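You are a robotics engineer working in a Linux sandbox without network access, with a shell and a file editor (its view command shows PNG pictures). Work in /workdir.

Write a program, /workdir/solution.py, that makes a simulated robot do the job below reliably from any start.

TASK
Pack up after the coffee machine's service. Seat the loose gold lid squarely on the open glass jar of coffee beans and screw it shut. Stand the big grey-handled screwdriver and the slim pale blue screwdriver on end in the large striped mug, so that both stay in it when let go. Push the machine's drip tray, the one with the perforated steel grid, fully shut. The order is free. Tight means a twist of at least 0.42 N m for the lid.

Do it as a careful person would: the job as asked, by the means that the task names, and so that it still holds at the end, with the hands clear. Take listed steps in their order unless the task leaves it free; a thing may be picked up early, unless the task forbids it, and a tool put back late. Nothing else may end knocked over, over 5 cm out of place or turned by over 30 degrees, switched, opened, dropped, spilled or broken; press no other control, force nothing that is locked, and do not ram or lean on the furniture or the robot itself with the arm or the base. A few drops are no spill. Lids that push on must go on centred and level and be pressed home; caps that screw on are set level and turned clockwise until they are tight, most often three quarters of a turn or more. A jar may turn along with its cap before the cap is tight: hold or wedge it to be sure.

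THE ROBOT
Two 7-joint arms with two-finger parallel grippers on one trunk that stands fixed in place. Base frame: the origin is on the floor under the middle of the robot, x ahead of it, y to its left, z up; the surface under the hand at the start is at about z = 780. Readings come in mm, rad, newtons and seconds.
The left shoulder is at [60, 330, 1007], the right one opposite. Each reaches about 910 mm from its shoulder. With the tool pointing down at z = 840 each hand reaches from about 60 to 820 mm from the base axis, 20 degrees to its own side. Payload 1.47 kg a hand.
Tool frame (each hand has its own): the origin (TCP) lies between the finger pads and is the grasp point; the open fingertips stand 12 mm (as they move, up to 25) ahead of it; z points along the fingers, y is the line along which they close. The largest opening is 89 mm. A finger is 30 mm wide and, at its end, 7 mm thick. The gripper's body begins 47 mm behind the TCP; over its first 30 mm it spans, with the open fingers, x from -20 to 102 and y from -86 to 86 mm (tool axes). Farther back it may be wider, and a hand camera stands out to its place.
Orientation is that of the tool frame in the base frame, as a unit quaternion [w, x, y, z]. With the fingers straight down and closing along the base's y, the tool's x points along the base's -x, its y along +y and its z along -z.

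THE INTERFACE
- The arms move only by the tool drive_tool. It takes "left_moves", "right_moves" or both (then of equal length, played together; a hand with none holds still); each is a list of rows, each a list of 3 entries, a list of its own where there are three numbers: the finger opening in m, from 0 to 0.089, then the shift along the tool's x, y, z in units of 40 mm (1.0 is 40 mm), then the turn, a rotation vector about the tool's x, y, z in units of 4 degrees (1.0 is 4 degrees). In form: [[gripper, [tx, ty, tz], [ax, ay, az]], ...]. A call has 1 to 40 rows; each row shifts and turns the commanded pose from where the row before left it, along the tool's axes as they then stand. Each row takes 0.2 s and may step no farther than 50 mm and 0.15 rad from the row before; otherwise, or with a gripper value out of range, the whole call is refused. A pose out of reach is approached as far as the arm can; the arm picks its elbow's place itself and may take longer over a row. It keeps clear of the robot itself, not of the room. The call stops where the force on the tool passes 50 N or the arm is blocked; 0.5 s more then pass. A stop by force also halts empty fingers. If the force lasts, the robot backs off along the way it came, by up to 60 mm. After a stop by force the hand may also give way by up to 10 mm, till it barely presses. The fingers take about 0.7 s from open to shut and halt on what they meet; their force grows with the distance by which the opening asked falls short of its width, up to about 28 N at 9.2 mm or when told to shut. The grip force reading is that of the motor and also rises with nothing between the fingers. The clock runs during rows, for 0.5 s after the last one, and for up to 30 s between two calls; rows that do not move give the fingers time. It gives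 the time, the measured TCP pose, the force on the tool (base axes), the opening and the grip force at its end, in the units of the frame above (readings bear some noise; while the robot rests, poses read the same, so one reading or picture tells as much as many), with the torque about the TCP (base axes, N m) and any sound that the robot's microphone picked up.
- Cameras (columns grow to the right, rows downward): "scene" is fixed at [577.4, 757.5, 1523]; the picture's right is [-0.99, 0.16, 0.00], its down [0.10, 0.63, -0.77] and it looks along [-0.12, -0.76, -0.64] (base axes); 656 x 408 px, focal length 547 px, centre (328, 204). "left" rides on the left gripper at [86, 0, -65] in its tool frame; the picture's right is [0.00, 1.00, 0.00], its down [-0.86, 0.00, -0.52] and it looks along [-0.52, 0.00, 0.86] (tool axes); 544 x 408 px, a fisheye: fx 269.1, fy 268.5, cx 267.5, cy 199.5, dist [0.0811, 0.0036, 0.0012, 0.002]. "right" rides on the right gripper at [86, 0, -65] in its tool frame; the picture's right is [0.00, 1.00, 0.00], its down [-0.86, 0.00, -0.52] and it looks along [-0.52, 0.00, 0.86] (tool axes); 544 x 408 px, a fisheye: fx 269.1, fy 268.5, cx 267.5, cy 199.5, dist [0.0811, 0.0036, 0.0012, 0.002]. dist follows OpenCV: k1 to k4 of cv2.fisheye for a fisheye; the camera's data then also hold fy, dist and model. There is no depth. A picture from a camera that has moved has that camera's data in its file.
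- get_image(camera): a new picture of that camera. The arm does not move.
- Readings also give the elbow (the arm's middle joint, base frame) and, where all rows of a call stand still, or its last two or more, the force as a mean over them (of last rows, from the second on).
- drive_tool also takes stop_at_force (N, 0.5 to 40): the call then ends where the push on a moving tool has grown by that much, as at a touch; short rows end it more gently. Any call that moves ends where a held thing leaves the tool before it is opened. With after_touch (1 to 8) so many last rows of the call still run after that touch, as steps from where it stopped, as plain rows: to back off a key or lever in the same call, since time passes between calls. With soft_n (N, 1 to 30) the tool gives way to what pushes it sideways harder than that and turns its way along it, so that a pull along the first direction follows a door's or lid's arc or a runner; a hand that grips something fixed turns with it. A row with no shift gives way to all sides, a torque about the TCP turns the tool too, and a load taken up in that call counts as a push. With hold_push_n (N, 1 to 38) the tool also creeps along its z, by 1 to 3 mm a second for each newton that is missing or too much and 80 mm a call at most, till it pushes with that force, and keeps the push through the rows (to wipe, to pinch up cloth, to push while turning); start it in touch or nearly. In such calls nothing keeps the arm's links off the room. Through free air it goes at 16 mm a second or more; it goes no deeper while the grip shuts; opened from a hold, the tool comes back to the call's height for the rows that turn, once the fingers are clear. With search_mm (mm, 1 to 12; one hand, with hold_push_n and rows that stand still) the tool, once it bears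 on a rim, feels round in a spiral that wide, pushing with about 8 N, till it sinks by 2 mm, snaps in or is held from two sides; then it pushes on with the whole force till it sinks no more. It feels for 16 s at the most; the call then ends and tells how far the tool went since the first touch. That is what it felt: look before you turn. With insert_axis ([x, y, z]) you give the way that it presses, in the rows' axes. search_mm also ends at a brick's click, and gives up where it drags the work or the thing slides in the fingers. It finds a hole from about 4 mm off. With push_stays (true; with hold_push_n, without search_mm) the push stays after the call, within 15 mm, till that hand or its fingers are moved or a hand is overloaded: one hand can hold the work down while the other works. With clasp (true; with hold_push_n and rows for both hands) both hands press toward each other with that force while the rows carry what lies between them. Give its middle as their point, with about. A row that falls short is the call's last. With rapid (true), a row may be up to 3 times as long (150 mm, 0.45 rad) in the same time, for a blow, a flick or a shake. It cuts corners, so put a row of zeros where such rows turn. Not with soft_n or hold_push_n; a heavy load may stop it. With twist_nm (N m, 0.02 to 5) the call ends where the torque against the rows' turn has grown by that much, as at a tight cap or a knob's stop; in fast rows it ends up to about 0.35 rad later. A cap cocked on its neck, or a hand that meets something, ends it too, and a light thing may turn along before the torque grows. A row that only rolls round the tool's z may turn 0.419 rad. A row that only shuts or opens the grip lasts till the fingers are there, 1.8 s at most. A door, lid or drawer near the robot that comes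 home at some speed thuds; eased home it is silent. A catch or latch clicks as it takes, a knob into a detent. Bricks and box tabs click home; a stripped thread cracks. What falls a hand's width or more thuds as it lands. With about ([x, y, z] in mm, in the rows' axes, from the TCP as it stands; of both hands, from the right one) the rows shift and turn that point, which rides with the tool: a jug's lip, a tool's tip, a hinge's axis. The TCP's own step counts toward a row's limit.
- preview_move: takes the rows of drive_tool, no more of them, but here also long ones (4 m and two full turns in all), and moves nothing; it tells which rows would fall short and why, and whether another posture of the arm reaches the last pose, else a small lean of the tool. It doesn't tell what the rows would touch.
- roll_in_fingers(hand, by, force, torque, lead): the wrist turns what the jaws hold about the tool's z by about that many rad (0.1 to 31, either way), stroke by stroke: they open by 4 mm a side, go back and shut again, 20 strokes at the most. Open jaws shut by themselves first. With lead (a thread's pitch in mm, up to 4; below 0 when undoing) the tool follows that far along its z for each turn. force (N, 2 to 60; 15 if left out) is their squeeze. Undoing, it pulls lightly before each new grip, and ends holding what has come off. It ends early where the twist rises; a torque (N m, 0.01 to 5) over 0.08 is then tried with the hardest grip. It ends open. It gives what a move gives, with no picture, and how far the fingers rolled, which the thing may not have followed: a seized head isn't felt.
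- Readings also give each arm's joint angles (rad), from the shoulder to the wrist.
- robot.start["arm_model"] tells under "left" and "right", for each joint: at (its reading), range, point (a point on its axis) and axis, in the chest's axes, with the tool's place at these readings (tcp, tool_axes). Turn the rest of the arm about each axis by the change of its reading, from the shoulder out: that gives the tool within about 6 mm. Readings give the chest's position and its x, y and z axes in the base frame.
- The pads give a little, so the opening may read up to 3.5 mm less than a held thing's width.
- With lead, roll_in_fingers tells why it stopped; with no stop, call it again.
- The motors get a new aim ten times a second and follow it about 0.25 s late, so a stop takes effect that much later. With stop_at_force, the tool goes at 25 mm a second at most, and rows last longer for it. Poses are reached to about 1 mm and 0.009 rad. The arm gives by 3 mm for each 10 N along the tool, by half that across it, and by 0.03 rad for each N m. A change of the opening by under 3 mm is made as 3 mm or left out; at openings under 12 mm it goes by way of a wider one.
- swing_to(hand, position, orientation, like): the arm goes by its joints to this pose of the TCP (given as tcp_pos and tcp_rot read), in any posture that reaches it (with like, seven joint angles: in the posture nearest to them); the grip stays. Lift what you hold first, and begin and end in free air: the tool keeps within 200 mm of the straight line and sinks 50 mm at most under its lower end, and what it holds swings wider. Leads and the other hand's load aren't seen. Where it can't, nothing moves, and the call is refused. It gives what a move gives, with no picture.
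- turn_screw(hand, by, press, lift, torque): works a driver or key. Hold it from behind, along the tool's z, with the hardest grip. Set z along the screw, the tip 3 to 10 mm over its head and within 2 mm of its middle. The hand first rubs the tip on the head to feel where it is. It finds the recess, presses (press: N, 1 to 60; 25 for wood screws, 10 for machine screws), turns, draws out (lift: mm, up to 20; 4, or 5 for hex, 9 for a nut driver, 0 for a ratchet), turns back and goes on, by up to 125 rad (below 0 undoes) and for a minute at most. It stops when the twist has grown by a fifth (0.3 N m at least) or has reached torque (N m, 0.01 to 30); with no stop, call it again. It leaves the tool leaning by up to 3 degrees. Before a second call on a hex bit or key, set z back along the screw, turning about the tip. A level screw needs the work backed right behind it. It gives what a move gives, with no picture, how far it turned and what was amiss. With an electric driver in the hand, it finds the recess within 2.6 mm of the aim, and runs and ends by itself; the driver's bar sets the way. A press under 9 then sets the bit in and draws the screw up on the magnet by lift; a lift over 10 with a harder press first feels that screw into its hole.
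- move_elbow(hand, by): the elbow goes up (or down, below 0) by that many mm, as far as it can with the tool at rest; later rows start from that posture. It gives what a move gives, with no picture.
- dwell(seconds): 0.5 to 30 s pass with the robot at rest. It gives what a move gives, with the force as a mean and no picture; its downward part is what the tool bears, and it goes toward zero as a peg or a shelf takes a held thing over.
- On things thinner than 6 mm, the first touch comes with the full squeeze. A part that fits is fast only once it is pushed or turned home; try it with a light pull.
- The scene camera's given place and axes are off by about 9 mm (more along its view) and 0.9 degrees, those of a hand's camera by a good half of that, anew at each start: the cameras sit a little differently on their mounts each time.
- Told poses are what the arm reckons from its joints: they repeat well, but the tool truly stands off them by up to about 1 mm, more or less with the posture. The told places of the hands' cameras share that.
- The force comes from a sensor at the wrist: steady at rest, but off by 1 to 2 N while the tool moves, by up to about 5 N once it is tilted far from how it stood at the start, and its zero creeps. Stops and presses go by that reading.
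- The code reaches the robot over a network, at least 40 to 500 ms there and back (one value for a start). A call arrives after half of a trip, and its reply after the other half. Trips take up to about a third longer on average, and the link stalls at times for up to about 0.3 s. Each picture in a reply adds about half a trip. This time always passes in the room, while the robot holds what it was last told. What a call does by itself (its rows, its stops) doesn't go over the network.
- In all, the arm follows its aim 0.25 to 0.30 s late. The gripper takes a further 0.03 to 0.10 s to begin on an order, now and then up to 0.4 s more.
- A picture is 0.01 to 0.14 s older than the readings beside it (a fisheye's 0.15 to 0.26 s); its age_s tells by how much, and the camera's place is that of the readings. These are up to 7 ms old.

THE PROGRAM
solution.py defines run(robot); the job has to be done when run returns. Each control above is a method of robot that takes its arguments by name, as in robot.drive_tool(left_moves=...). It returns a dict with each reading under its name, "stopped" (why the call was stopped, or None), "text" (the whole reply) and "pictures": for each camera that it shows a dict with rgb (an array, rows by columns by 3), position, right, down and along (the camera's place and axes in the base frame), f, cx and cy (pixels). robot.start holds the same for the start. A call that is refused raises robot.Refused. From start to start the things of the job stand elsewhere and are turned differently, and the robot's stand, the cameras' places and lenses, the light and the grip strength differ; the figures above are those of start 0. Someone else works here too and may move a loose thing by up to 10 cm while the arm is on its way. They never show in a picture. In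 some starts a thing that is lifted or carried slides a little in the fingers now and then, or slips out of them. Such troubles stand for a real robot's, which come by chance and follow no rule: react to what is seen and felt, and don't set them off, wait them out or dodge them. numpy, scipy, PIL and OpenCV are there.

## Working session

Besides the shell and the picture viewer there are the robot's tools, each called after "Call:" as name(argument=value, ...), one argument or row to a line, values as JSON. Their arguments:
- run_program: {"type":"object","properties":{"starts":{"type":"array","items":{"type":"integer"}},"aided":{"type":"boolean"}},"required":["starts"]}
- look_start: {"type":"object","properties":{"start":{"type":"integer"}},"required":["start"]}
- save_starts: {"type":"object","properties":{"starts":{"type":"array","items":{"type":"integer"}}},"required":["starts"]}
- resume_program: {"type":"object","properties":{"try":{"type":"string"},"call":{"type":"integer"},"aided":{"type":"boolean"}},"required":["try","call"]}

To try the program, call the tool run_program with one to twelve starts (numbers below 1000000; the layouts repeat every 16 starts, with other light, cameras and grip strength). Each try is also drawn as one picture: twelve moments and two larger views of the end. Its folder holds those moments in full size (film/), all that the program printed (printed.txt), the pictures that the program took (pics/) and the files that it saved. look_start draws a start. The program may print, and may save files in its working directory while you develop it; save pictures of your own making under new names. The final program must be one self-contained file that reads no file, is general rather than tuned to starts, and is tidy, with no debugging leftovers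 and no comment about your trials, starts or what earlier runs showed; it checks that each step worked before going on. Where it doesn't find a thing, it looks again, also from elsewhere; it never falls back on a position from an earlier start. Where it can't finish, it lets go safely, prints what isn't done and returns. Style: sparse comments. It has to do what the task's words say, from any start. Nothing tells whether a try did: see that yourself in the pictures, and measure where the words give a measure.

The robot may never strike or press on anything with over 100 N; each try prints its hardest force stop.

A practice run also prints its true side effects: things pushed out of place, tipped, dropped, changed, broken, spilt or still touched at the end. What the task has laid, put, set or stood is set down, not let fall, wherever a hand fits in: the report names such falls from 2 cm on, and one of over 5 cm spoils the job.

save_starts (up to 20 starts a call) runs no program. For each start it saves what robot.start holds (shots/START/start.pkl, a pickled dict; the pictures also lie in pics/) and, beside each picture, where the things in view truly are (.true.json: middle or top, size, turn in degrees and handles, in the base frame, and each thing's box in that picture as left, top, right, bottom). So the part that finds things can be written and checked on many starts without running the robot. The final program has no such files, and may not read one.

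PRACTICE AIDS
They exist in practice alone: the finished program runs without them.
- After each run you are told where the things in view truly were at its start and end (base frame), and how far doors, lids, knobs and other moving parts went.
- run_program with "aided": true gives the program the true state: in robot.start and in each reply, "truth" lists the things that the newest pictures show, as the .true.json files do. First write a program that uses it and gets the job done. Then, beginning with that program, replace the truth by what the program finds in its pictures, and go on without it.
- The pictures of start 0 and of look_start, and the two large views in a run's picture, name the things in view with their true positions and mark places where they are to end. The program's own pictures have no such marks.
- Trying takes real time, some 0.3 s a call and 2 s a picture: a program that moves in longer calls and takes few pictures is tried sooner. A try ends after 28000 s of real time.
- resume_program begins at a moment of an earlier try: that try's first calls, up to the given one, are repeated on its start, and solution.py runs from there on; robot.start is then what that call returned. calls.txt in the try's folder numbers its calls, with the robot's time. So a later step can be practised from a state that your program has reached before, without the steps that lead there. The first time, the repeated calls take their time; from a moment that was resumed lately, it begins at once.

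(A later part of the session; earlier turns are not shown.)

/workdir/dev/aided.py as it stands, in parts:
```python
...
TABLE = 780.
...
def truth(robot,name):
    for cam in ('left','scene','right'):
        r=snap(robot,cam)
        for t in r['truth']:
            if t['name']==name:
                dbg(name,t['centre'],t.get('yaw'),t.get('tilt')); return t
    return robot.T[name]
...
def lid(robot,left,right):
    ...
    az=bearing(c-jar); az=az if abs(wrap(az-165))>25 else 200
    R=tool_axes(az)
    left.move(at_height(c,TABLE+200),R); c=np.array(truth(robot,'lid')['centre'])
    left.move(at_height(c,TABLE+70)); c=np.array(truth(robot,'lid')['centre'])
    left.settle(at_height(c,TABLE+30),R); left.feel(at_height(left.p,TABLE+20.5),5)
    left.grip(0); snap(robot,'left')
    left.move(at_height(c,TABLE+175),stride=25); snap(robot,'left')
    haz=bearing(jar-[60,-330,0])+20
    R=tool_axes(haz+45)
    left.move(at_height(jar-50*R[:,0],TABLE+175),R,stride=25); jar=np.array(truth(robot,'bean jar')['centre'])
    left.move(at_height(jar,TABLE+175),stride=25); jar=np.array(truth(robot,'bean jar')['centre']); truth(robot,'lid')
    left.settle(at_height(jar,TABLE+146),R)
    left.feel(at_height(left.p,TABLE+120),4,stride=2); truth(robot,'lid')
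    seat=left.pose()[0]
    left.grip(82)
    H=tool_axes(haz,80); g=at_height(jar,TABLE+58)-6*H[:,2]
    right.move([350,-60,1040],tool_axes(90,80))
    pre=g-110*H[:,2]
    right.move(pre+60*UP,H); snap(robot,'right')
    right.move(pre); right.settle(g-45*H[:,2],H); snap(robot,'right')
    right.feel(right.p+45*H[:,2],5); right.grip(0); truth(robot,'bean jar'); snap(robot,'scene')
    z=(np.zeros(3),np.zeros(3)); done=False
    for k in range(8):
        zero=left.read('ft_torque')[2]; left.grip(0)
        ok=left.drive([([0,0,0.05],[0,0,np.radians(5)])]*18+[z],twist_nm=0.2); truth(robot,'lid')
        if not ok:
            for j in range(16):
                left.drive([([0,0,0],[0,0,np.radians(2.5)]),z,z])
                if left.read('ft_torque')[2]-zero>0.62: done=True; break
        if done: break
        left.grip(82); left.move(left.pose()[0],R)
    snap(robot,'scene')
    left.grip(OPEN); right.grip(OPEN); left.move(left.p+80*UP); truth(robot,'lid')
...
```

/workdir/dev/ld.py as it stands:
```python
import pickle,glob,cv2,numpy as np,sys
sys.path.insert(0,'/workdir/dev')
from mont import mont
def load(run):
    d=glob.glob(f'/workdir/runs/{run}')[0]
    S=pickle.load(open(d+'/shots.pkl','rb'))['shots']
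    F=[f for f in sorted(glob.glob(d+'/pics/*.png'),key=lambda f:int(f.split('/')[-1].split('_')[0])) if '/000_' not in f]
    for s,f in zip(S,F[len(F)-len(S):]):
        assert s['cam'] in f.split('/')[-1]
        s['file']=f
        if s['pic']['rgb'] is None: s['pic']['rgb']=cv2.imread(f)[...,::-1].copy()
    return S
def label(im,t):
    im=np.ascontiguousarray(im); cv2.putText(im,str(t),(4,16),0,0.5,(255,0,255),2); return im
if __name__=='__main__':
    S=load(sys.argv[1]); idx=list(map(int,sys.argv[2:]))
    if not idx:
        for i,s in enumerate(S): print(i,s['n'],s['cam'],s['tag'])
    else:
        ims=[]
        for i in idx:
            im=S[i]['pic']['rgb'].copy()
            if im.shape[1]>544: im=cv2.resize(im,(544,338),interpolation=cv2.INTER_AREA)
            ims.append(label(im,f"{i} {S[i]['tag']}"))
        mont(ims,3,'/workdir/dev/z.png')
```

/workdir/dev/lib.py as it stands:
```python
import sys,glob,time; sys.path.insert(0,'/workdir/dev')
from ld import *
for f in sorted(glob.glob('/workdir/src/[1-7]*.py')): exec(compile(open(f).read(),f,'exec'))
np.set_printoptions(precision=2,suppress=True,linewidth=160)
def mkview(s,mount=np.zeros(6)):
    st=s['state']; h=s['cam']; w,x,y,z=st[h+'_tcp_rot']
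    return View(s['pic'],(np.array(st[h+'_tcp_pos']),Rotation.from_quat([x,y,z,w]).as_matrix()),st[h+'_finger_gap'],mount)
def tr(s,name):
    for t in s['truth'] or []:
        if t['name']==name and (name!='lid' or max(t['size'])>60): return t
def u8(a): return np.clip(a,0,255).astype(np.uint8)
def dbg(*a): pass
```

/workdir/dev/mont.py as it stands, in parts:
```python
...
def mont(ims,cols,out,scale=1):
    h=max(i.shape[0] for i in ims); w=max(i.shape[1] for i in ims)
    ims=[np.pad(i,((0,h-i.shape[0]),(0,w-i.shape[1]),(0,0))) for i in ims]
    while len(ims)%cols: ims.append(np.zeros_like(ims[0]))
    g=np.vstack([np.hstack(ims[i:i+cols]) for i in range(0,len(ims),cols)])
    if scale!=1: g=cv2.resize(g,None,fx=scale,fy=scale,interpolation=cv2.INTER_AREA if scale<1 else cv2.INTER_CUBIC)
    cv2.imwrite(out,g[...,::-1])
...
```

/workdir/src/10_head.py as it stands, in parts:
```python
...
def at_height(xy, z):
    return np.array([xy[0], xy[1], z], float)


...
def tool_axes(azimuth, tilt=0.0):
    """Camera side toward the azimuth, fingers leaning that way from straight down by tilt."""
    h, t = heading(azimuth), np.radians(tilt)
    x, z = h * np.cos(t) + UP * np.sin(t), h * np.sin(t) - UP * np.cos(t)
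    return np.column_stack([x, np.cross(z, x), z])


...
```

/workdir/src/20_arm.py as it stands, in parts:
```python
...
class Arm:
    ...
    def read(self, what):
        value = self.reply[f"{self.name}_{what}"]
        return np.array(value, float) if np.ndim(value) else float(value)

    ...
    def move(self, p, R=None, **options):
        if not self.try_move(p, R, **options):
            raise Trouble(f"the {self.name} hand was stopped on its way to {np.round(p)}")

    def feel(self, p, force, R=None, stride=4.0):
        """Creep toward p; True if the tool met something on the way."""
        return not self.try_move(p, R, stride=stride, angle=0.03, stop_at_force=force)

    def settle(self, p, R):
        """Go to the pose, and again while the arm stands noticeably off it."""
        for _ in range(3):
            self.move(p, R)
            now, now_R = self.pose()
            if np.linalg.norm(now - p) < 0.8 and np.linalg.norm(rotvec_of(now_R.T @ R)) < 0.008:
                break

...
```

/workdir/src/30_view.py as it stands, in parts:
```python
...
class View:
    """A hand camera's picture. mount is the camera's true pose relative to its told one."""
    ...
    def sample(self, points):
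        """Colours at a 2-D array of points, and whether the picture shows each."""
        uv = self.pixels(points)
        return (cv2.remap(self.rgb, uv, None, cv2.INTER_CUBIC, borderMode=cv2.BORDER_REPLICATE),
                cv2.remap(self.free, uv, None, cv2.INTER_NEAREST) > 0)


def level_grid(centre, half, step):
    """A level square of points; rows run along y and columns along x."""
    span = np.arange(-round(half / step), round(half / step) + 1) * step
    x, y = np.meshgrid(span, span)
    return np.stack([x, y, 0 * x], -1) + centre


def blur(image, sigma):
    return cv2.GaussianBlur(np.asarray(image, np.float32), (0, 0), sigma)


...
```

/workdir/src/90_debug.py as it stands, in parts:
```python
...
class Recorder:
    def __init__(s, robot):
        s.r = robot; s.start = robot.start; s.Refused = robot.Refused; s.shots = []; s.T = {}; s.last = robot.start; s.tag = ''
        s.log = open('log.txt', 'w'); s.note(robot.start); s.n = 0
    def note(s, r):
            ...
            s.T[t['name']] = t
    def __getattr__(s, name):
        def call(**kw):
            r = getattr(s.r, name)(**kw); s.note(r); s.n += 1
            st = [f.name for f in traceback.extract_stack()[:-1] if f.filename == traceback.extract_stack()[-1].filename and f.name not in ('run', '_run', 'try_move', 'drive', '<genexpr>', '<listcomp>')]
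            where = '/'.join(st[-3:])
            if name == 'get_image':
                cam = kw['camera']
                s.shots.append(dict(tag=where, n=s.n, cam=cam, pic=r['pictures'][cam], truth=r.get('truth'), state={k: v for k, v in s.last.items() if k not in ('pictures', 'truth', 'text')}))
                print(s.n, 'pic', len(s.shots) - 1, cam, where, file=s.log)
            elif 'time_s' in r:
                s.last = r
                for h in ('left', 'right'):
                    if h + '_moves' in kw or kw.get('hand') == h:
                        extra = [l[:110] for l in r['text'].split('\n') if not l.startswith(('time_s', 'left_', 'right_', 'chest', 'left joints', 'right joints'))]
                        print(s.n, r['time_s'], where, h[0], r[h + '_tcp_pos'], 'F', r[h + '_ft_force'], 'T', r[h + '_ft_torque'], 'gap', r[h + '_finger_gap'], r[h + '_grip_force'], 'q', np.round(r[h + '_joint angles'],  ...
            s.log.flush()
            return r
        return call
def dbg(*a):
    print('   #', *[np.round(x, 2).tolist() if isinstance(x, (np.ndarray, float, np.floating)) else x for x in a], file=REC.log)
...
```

View /workdir/dev/z.png

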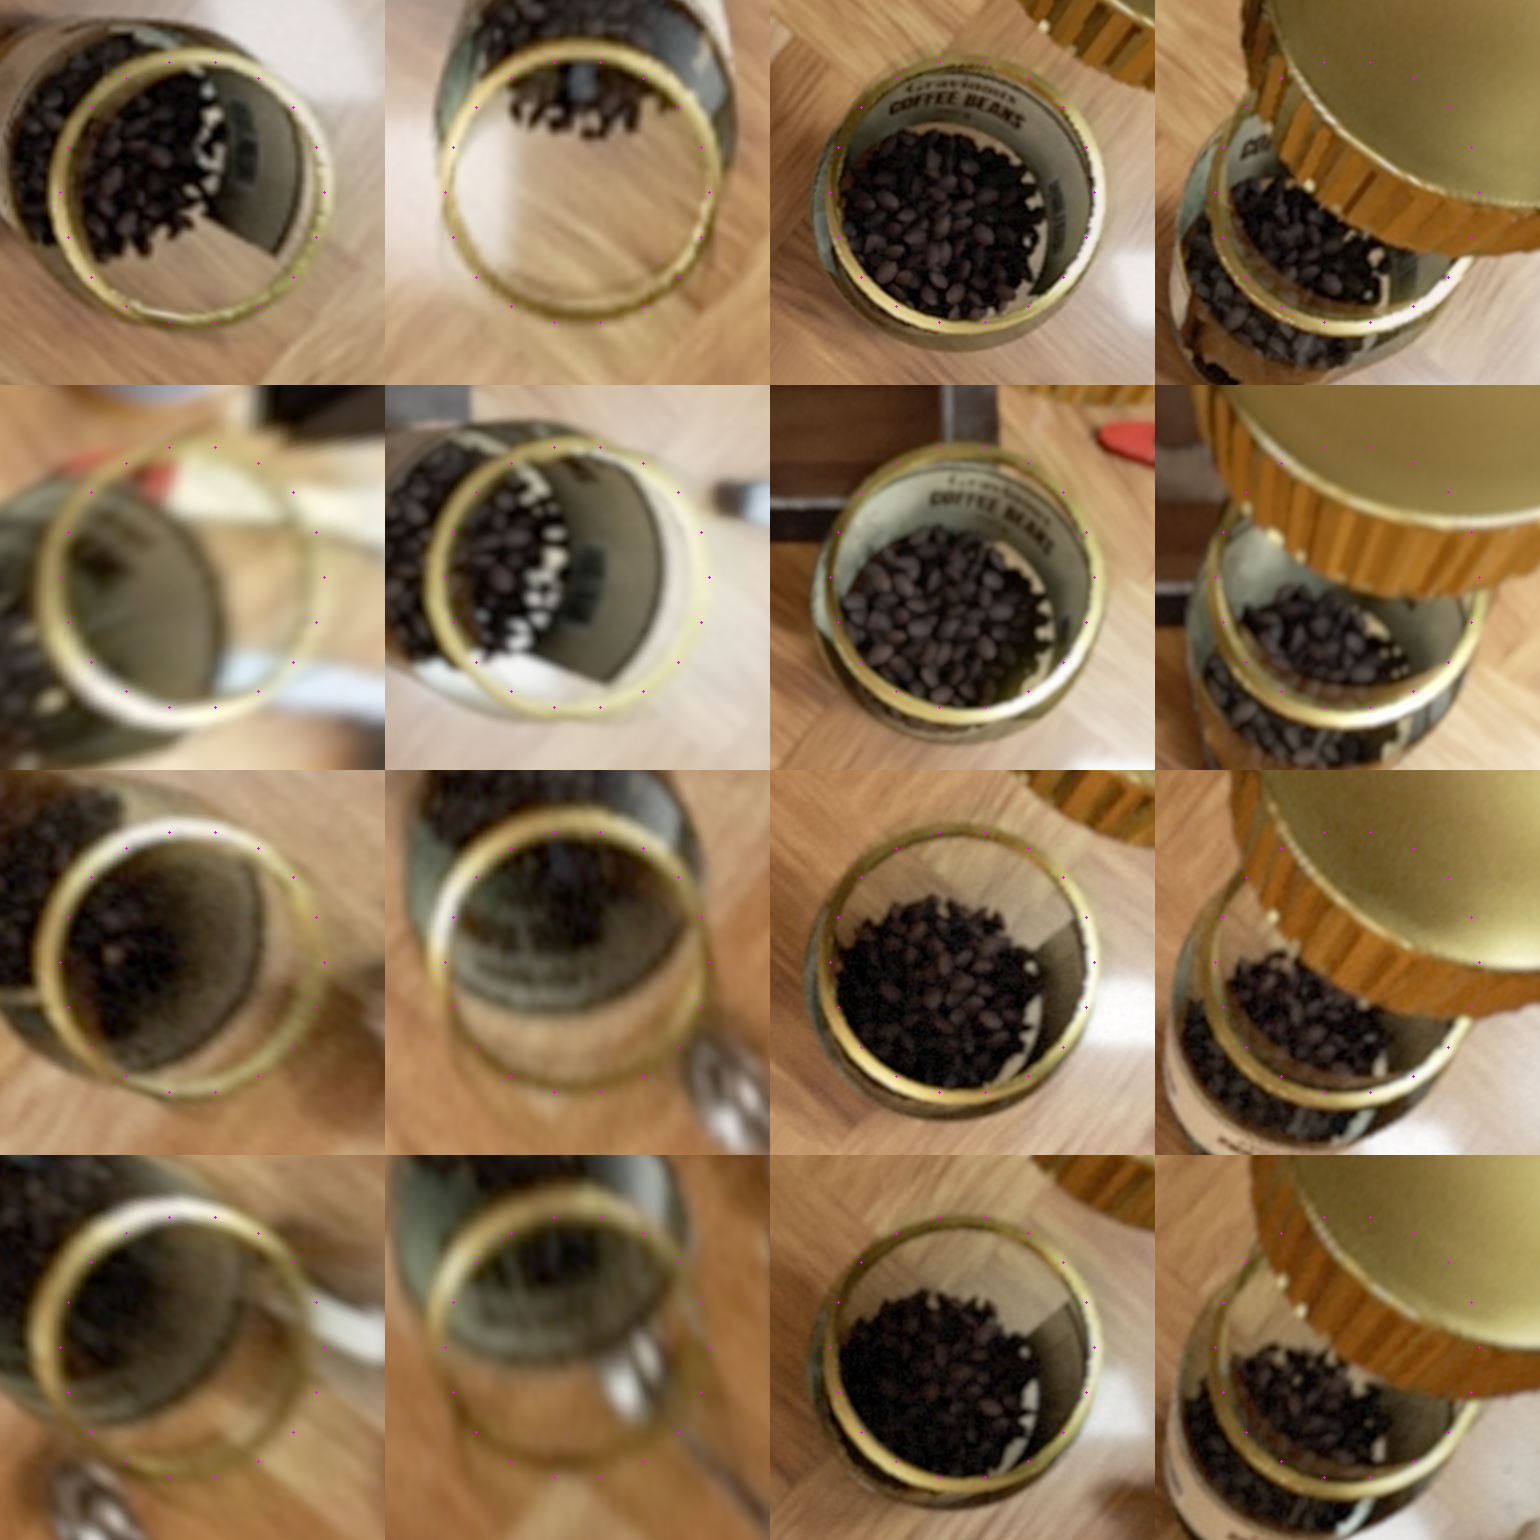

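```bash
cd /workdir && cat > dev/t.py <<'E'
from lib import *
M=pickle.load(open('/workdir/dev/mounts.pkl','rb'))
ims=[]
for run,i in (('008_start0',5),('010_start1',5),('010_start3',3),('010_start10',6)):
    S=load(run); rgb=S[i]['pic']['rgb'].astype(np.float32)
    l=np.log(blur(rgb,0.7)+12)
    Y=l[...,1]-0.58*l[...,0]-0.42*l[...,2]; C=l[...,0]-l[...,2]
    print(run,np.median(Y),np.median(C),np.median(rgb,axis=(0,1)))
    ims+=[u8(rgb),u8(np.dstack([Y*500+100]*3)),u8(np.dstack([C*150+80]*3))]
mont(ims,3,'/workdir/dev/z.png')
for s in range(16):
    d=pickle.load(open(f'/workdir/shots/{s}/start.pkl','rb')); p=d['pictures']['left']; w,x,y,z=d['left_tcp_rot']
    v=View(p,(np.array(d['left_tcp_pos']),Rotation.from_quat([x,y,z,w]).as_matrix()),89,np.zeros(6))
    rgb,sh=v.sample(level_grid(np.array([480,330,780.]),120,2)); l=np.log(rgb[sh]+12)
    Y=l[...,1]-0.58*l[...,0]-0.42*l[...,2]; C=l[...,0]-l[...,2]
    print(s,np.median(rgb[sh],0),np.percentile(Y,[10,50,90]),np.percentile(C,[10,50,90]),p['f'],d['pictures']['right']['f'])
E
cd dev && python3 t.py
```

```text
008_start0 -0.009330153 0.49376988 [121.  85.  56.]
010_start1 -0.008388042 0.5183604 [157. 109.  72.]
010_start3 -0.00022900105 0.49040866 [124.  88.  56.]
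010_start10 -0.008232176 0.5293515 [113.  76.  47.]
0 [168.88 134.35  95.9 ] [-0.04 -0.01  0.02] [0.14 0.47 0.74] 269.1 269.1
1 [169.58 125.54  85.02] [-0.05 -0.02  0.01] [0.19 0.64 0.81] 269.1 269.1
2 [154.45 111.33  73.92] [-0.06 -0.02  0.03] [0.24 0.6  0.89] 269.1 269.1
3 [157.64 123.31  90.65] [-0.04 -0.01  0.01] [0.14 0.47 0.68] 269.1 269.1
4 [192.7  160.7  128.96] [-0.05 -0.01  0.01] [0.11 0.32 0.57] 269.1 269.1
5 [168.14 125.82  85.61] [-0.04 -0.01  0.02] [0.19 0.59 0.84] 269.1 269.1
6 [204.55 165.98 128.95] [-0.03 -0.01  0.01] [0.13 0.41 0.7 ] 269.1 269.1
7 [171.77 123.09  83.  ] [-0.07 -0.02  0.02] [0.32 0.61 0.85] 269.1 269.1
8 [144.52 109.85  75.58] [-0.04 -0.01  0.02] [0.1  0.54 0.83] 269.1 269.1
9 [164.8  127.34  91.27] [-0.06 -0.02  0.01] [0.14 0.49 0.71] 269.1 269.1
10 [152.21 118.55  88.  ] [-0.05 -0.01  0.01] [0.15 0.45 0.83] 269.1 269.1
11 [183.52 138.13  97.31] [-0.05 -0.02  0.01] [0.18 0.56 0.78] 269.1 269.1
12 [134.08  97.17  63.64] [-0.05 -0.01  0.02] [0.16 0.55 0.88] 269.1 269.1
13 [165.26 126.97  91.52] [-0.06 -0.02  0.02] [0.12 0.47 0.75] 269.1 269.1
14 [163.13 124.14  87.98] [-0.06 -0.02  0.03] [0.24 0.53 0.8 ] 269.1 269.1
15 [191.4  140.01  90.8 ] [nan nan nan] [nan nan nan] 269.1 269.1/workdir/dev/t.py:14: RuntimeWarning: invalid value encountered in log
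  rgb,sh=v.sample(level_grid(np.array([480,330,780.]),120,2)); l=np.log(rgb[sh]+12)
```

View /workdir/dev/z.png

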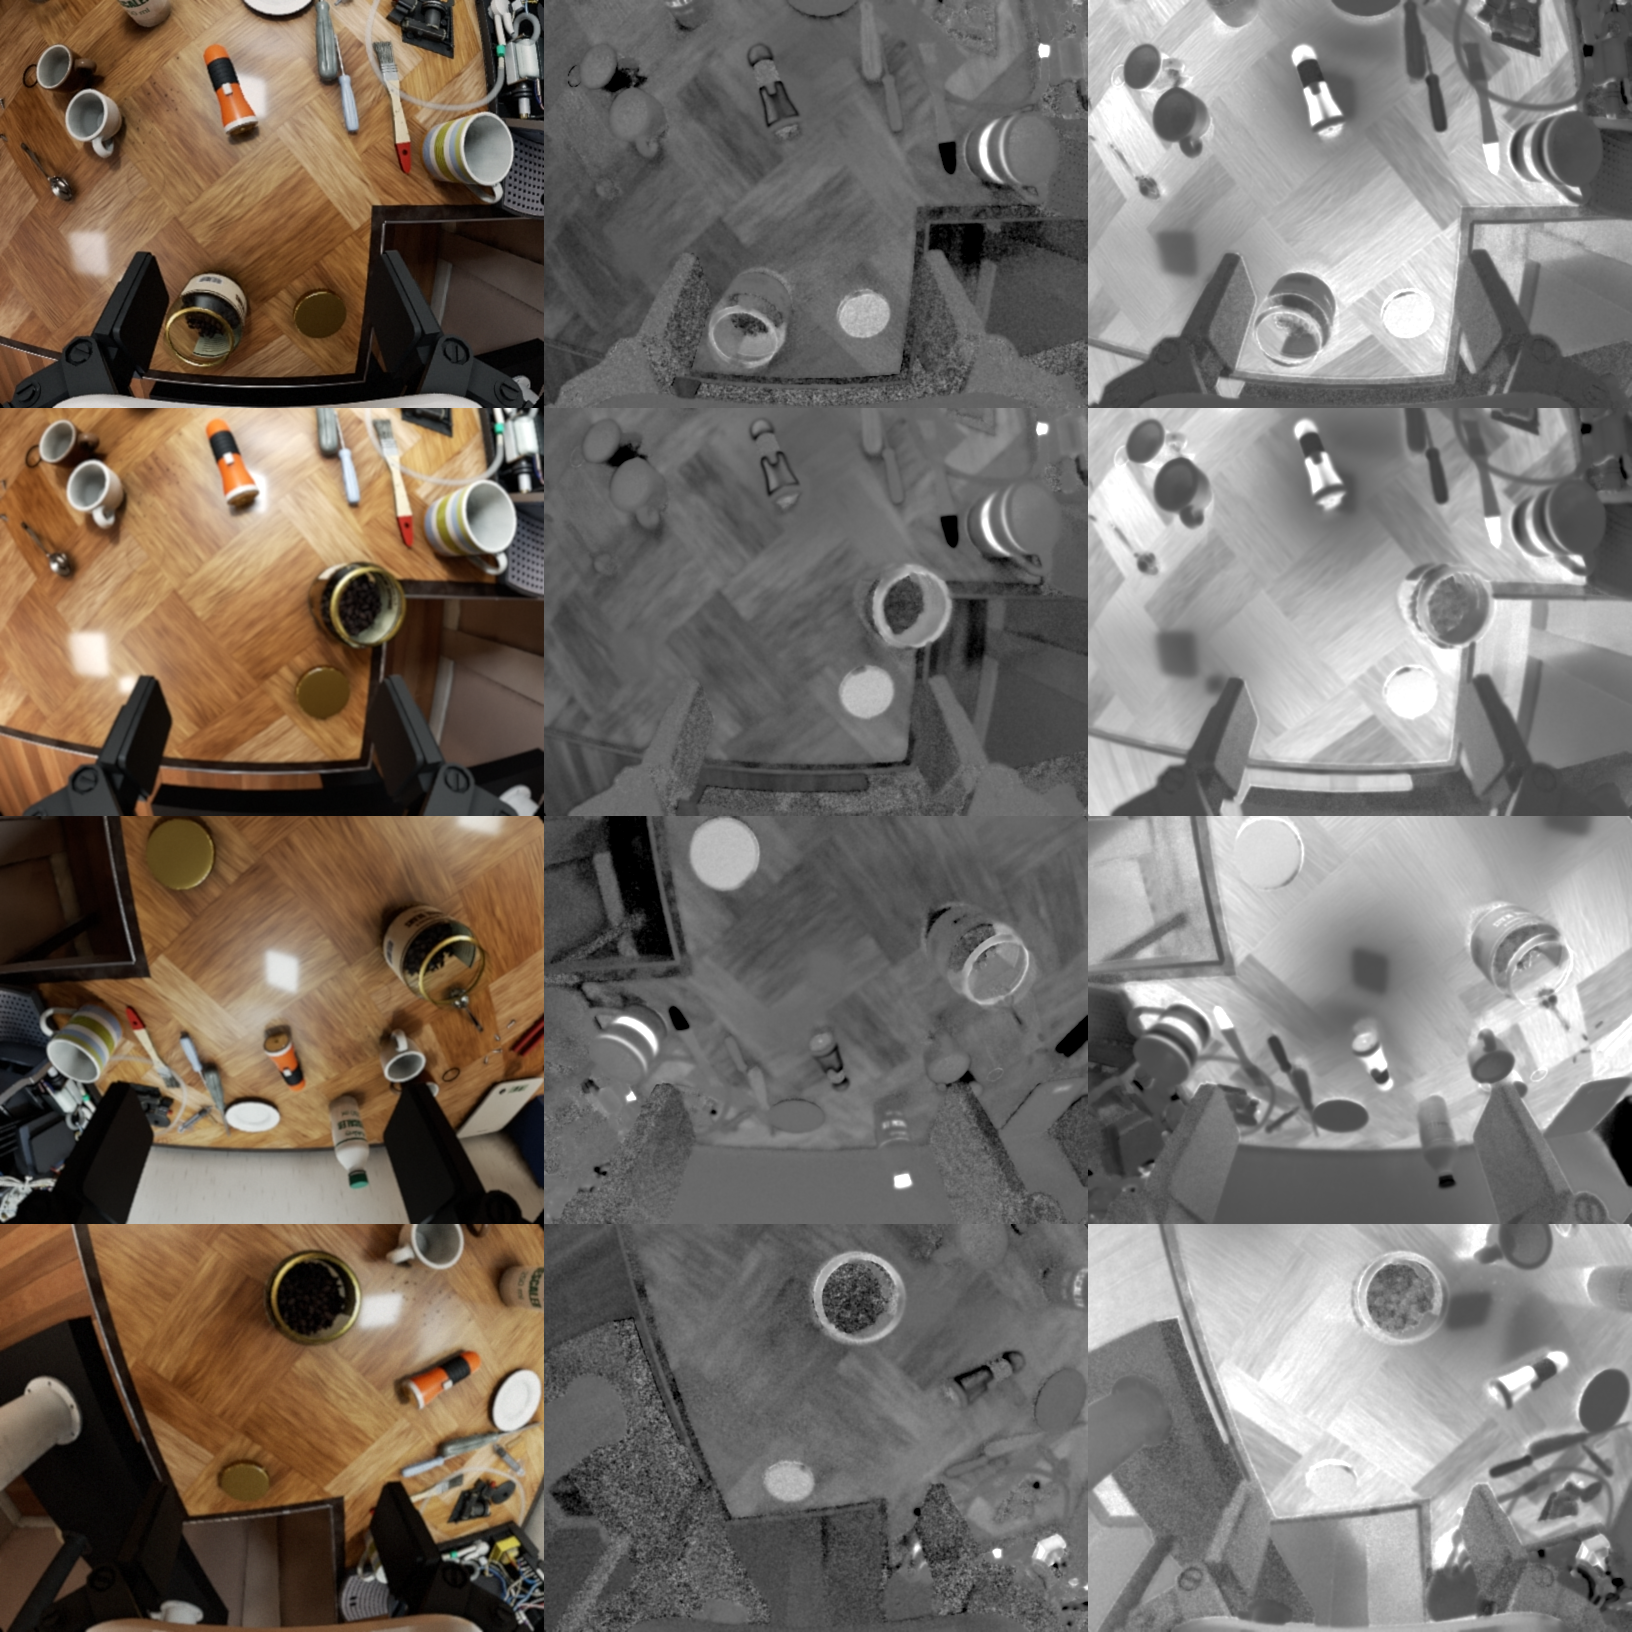

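```bash
cd /workdir && python3 - <<'E'
s=open('src/90_debug.py').read()
s=s.replace("""                print(s.n, 'pic', len(s.shots) - 1, cam, where, file=s.log)
""","""                print(s.n, 'pic', len(s.shots) - 1, cam, where, file=s.log)
                s.watch(r)
""")
s=s.replace("""    def __getattr__(s, name):""","""    def watch(s, r):
        w, x, y, z = s.last['left_tcp_rot']; R = Rotation.from_quat([x, y, z, w]).as_matrix(); p = np.array(s.last['left_tcp_pos'])
        for t in r.get('truth') or []:
            n = t['name']; c = np.array(t['centre'])
            if 'yaw' not in t or n == 'drip tray': continue
            if s.last['left_grip_force'] > 15 and np.linalg.norm(c - p) < 90 and n in ('lid', 'blue screwdriver', 'grey screwdriver'):
                print('   @ held', n, np.round(R.T @ (c - p), 1).tolist(), 'at', c.tolist(), t['yaw'], t['tilt'], file=s.log)
            elif n in s.seen and np.linalg.norm(c - s.seen[n]) > 2.5:
                print('   @ moved', n, s.seen[n].tolist(), '->', c.tolist(), t['yaw'], t['tilt'], file=s.log)
            s.seen[n] = c
    def __getattr__(s, name):""")
s=s.replace("s.log = open('log.txt', 'w');","s.seen = {}; s.log = open('log.txt', 'w');")
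open('src/90_debug.py','w').write(s)
s=open('dev/aided.py').read()
s=s.replace("    R=tool_axes(haz+45)\n","    R=tool_axes(min(haz+45,105))\n")
s=s.replace("[0,0,np.radians(5)])]*18","[0,0,np.radians(5)])]*14")
s=s.replace("""    left.settle(at_height(jar,TABLE+146),R)
    left.feel(at_height(left.p,TABLE+120),4,stride=2); truth(robot,'lid')
""","""    for off in (5,4,3,2,0):
        left.settle(at_height(jar+off*R[:,0],TABLE+146),R); dbg('OFF',off); truth(robot,'lid')
        left.feel(at_height(left.p,TABLE+120),4,stride=2); truth(robot,'lid'); jar=np.array(truth(robot,'bean jar')['centre'])
        if left.p[2]<TABLE+132: break
        left.move(at_height(left.p,TABLE+146))
""")
open('dev/aided.py','w').write(s)
E
cat src/10_head.py src/20_arm.py dev/aided.py src/90_debug.py > solution.py; for s in 1 2 3 5 10; do grep '# lid' runs/010_start$s/log.txt | tail -6 | cut -c10- | tr '\n' ';'; echo; done
```

```text
[551.0, 151.0, 942.0] 89.0 1;[551.0, 151.0, 897.0] 89.0 1;[552.0, 151.0, 896.0] -1.0 0;[552.0, 151.0, 895.0] -90.0 0;[551.0, 151.0, 894.0] -159.0 0;[551.0, 152.0, 894.0] -171.0 0;
[473.0, 342.0, 943.0] 56.0 1;[473.0, 342.0, 897.0] 56.0 1;[473.0, 341.0, 896.0] -36.0 0;[473.0, 341.0, 895.0] -126.0 0;[474.0, 341.0, 894.0] 166.0 0;[474.0, 341.0, 894.0] 154.0 0;
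[416.0, 428.0, 943.0] 54.0 0;[416.0, 428.0, 897.0] 55.0 0;[416.0, 429.0, 896.0] -35.0 0;[416.0, 429.0, 895.0] -125.0 0;[416.0, 429.0, 894.0] 166.0 0;[416.0, 429.0, 894.0] 152.0 0;
[307.0, 271.0, 942.0] 6.0 0;[308.0, 272.0, 905.0] 7.0 0;[308.0, 271.0, 896.0] -84.0 0;[308.0, 271.0, 895.0] -174.0 0;[307.0, 271.0, 894.0] 119.0 0;[307.0, 271.0, 894.0] 105.0 0;
[498.0, 404.0, 943.0] 61.0 1;[499.0, 404.0, 901.0] 61.0 9;[499.0, 406.0, 896.0] -31.0 0;[499.0, 406.0, 895.0] -120.0 0;[498.0, 406.0, 894.0] 171.0 0;[498.0, 406.0, 894.0] 157.0 0;
```

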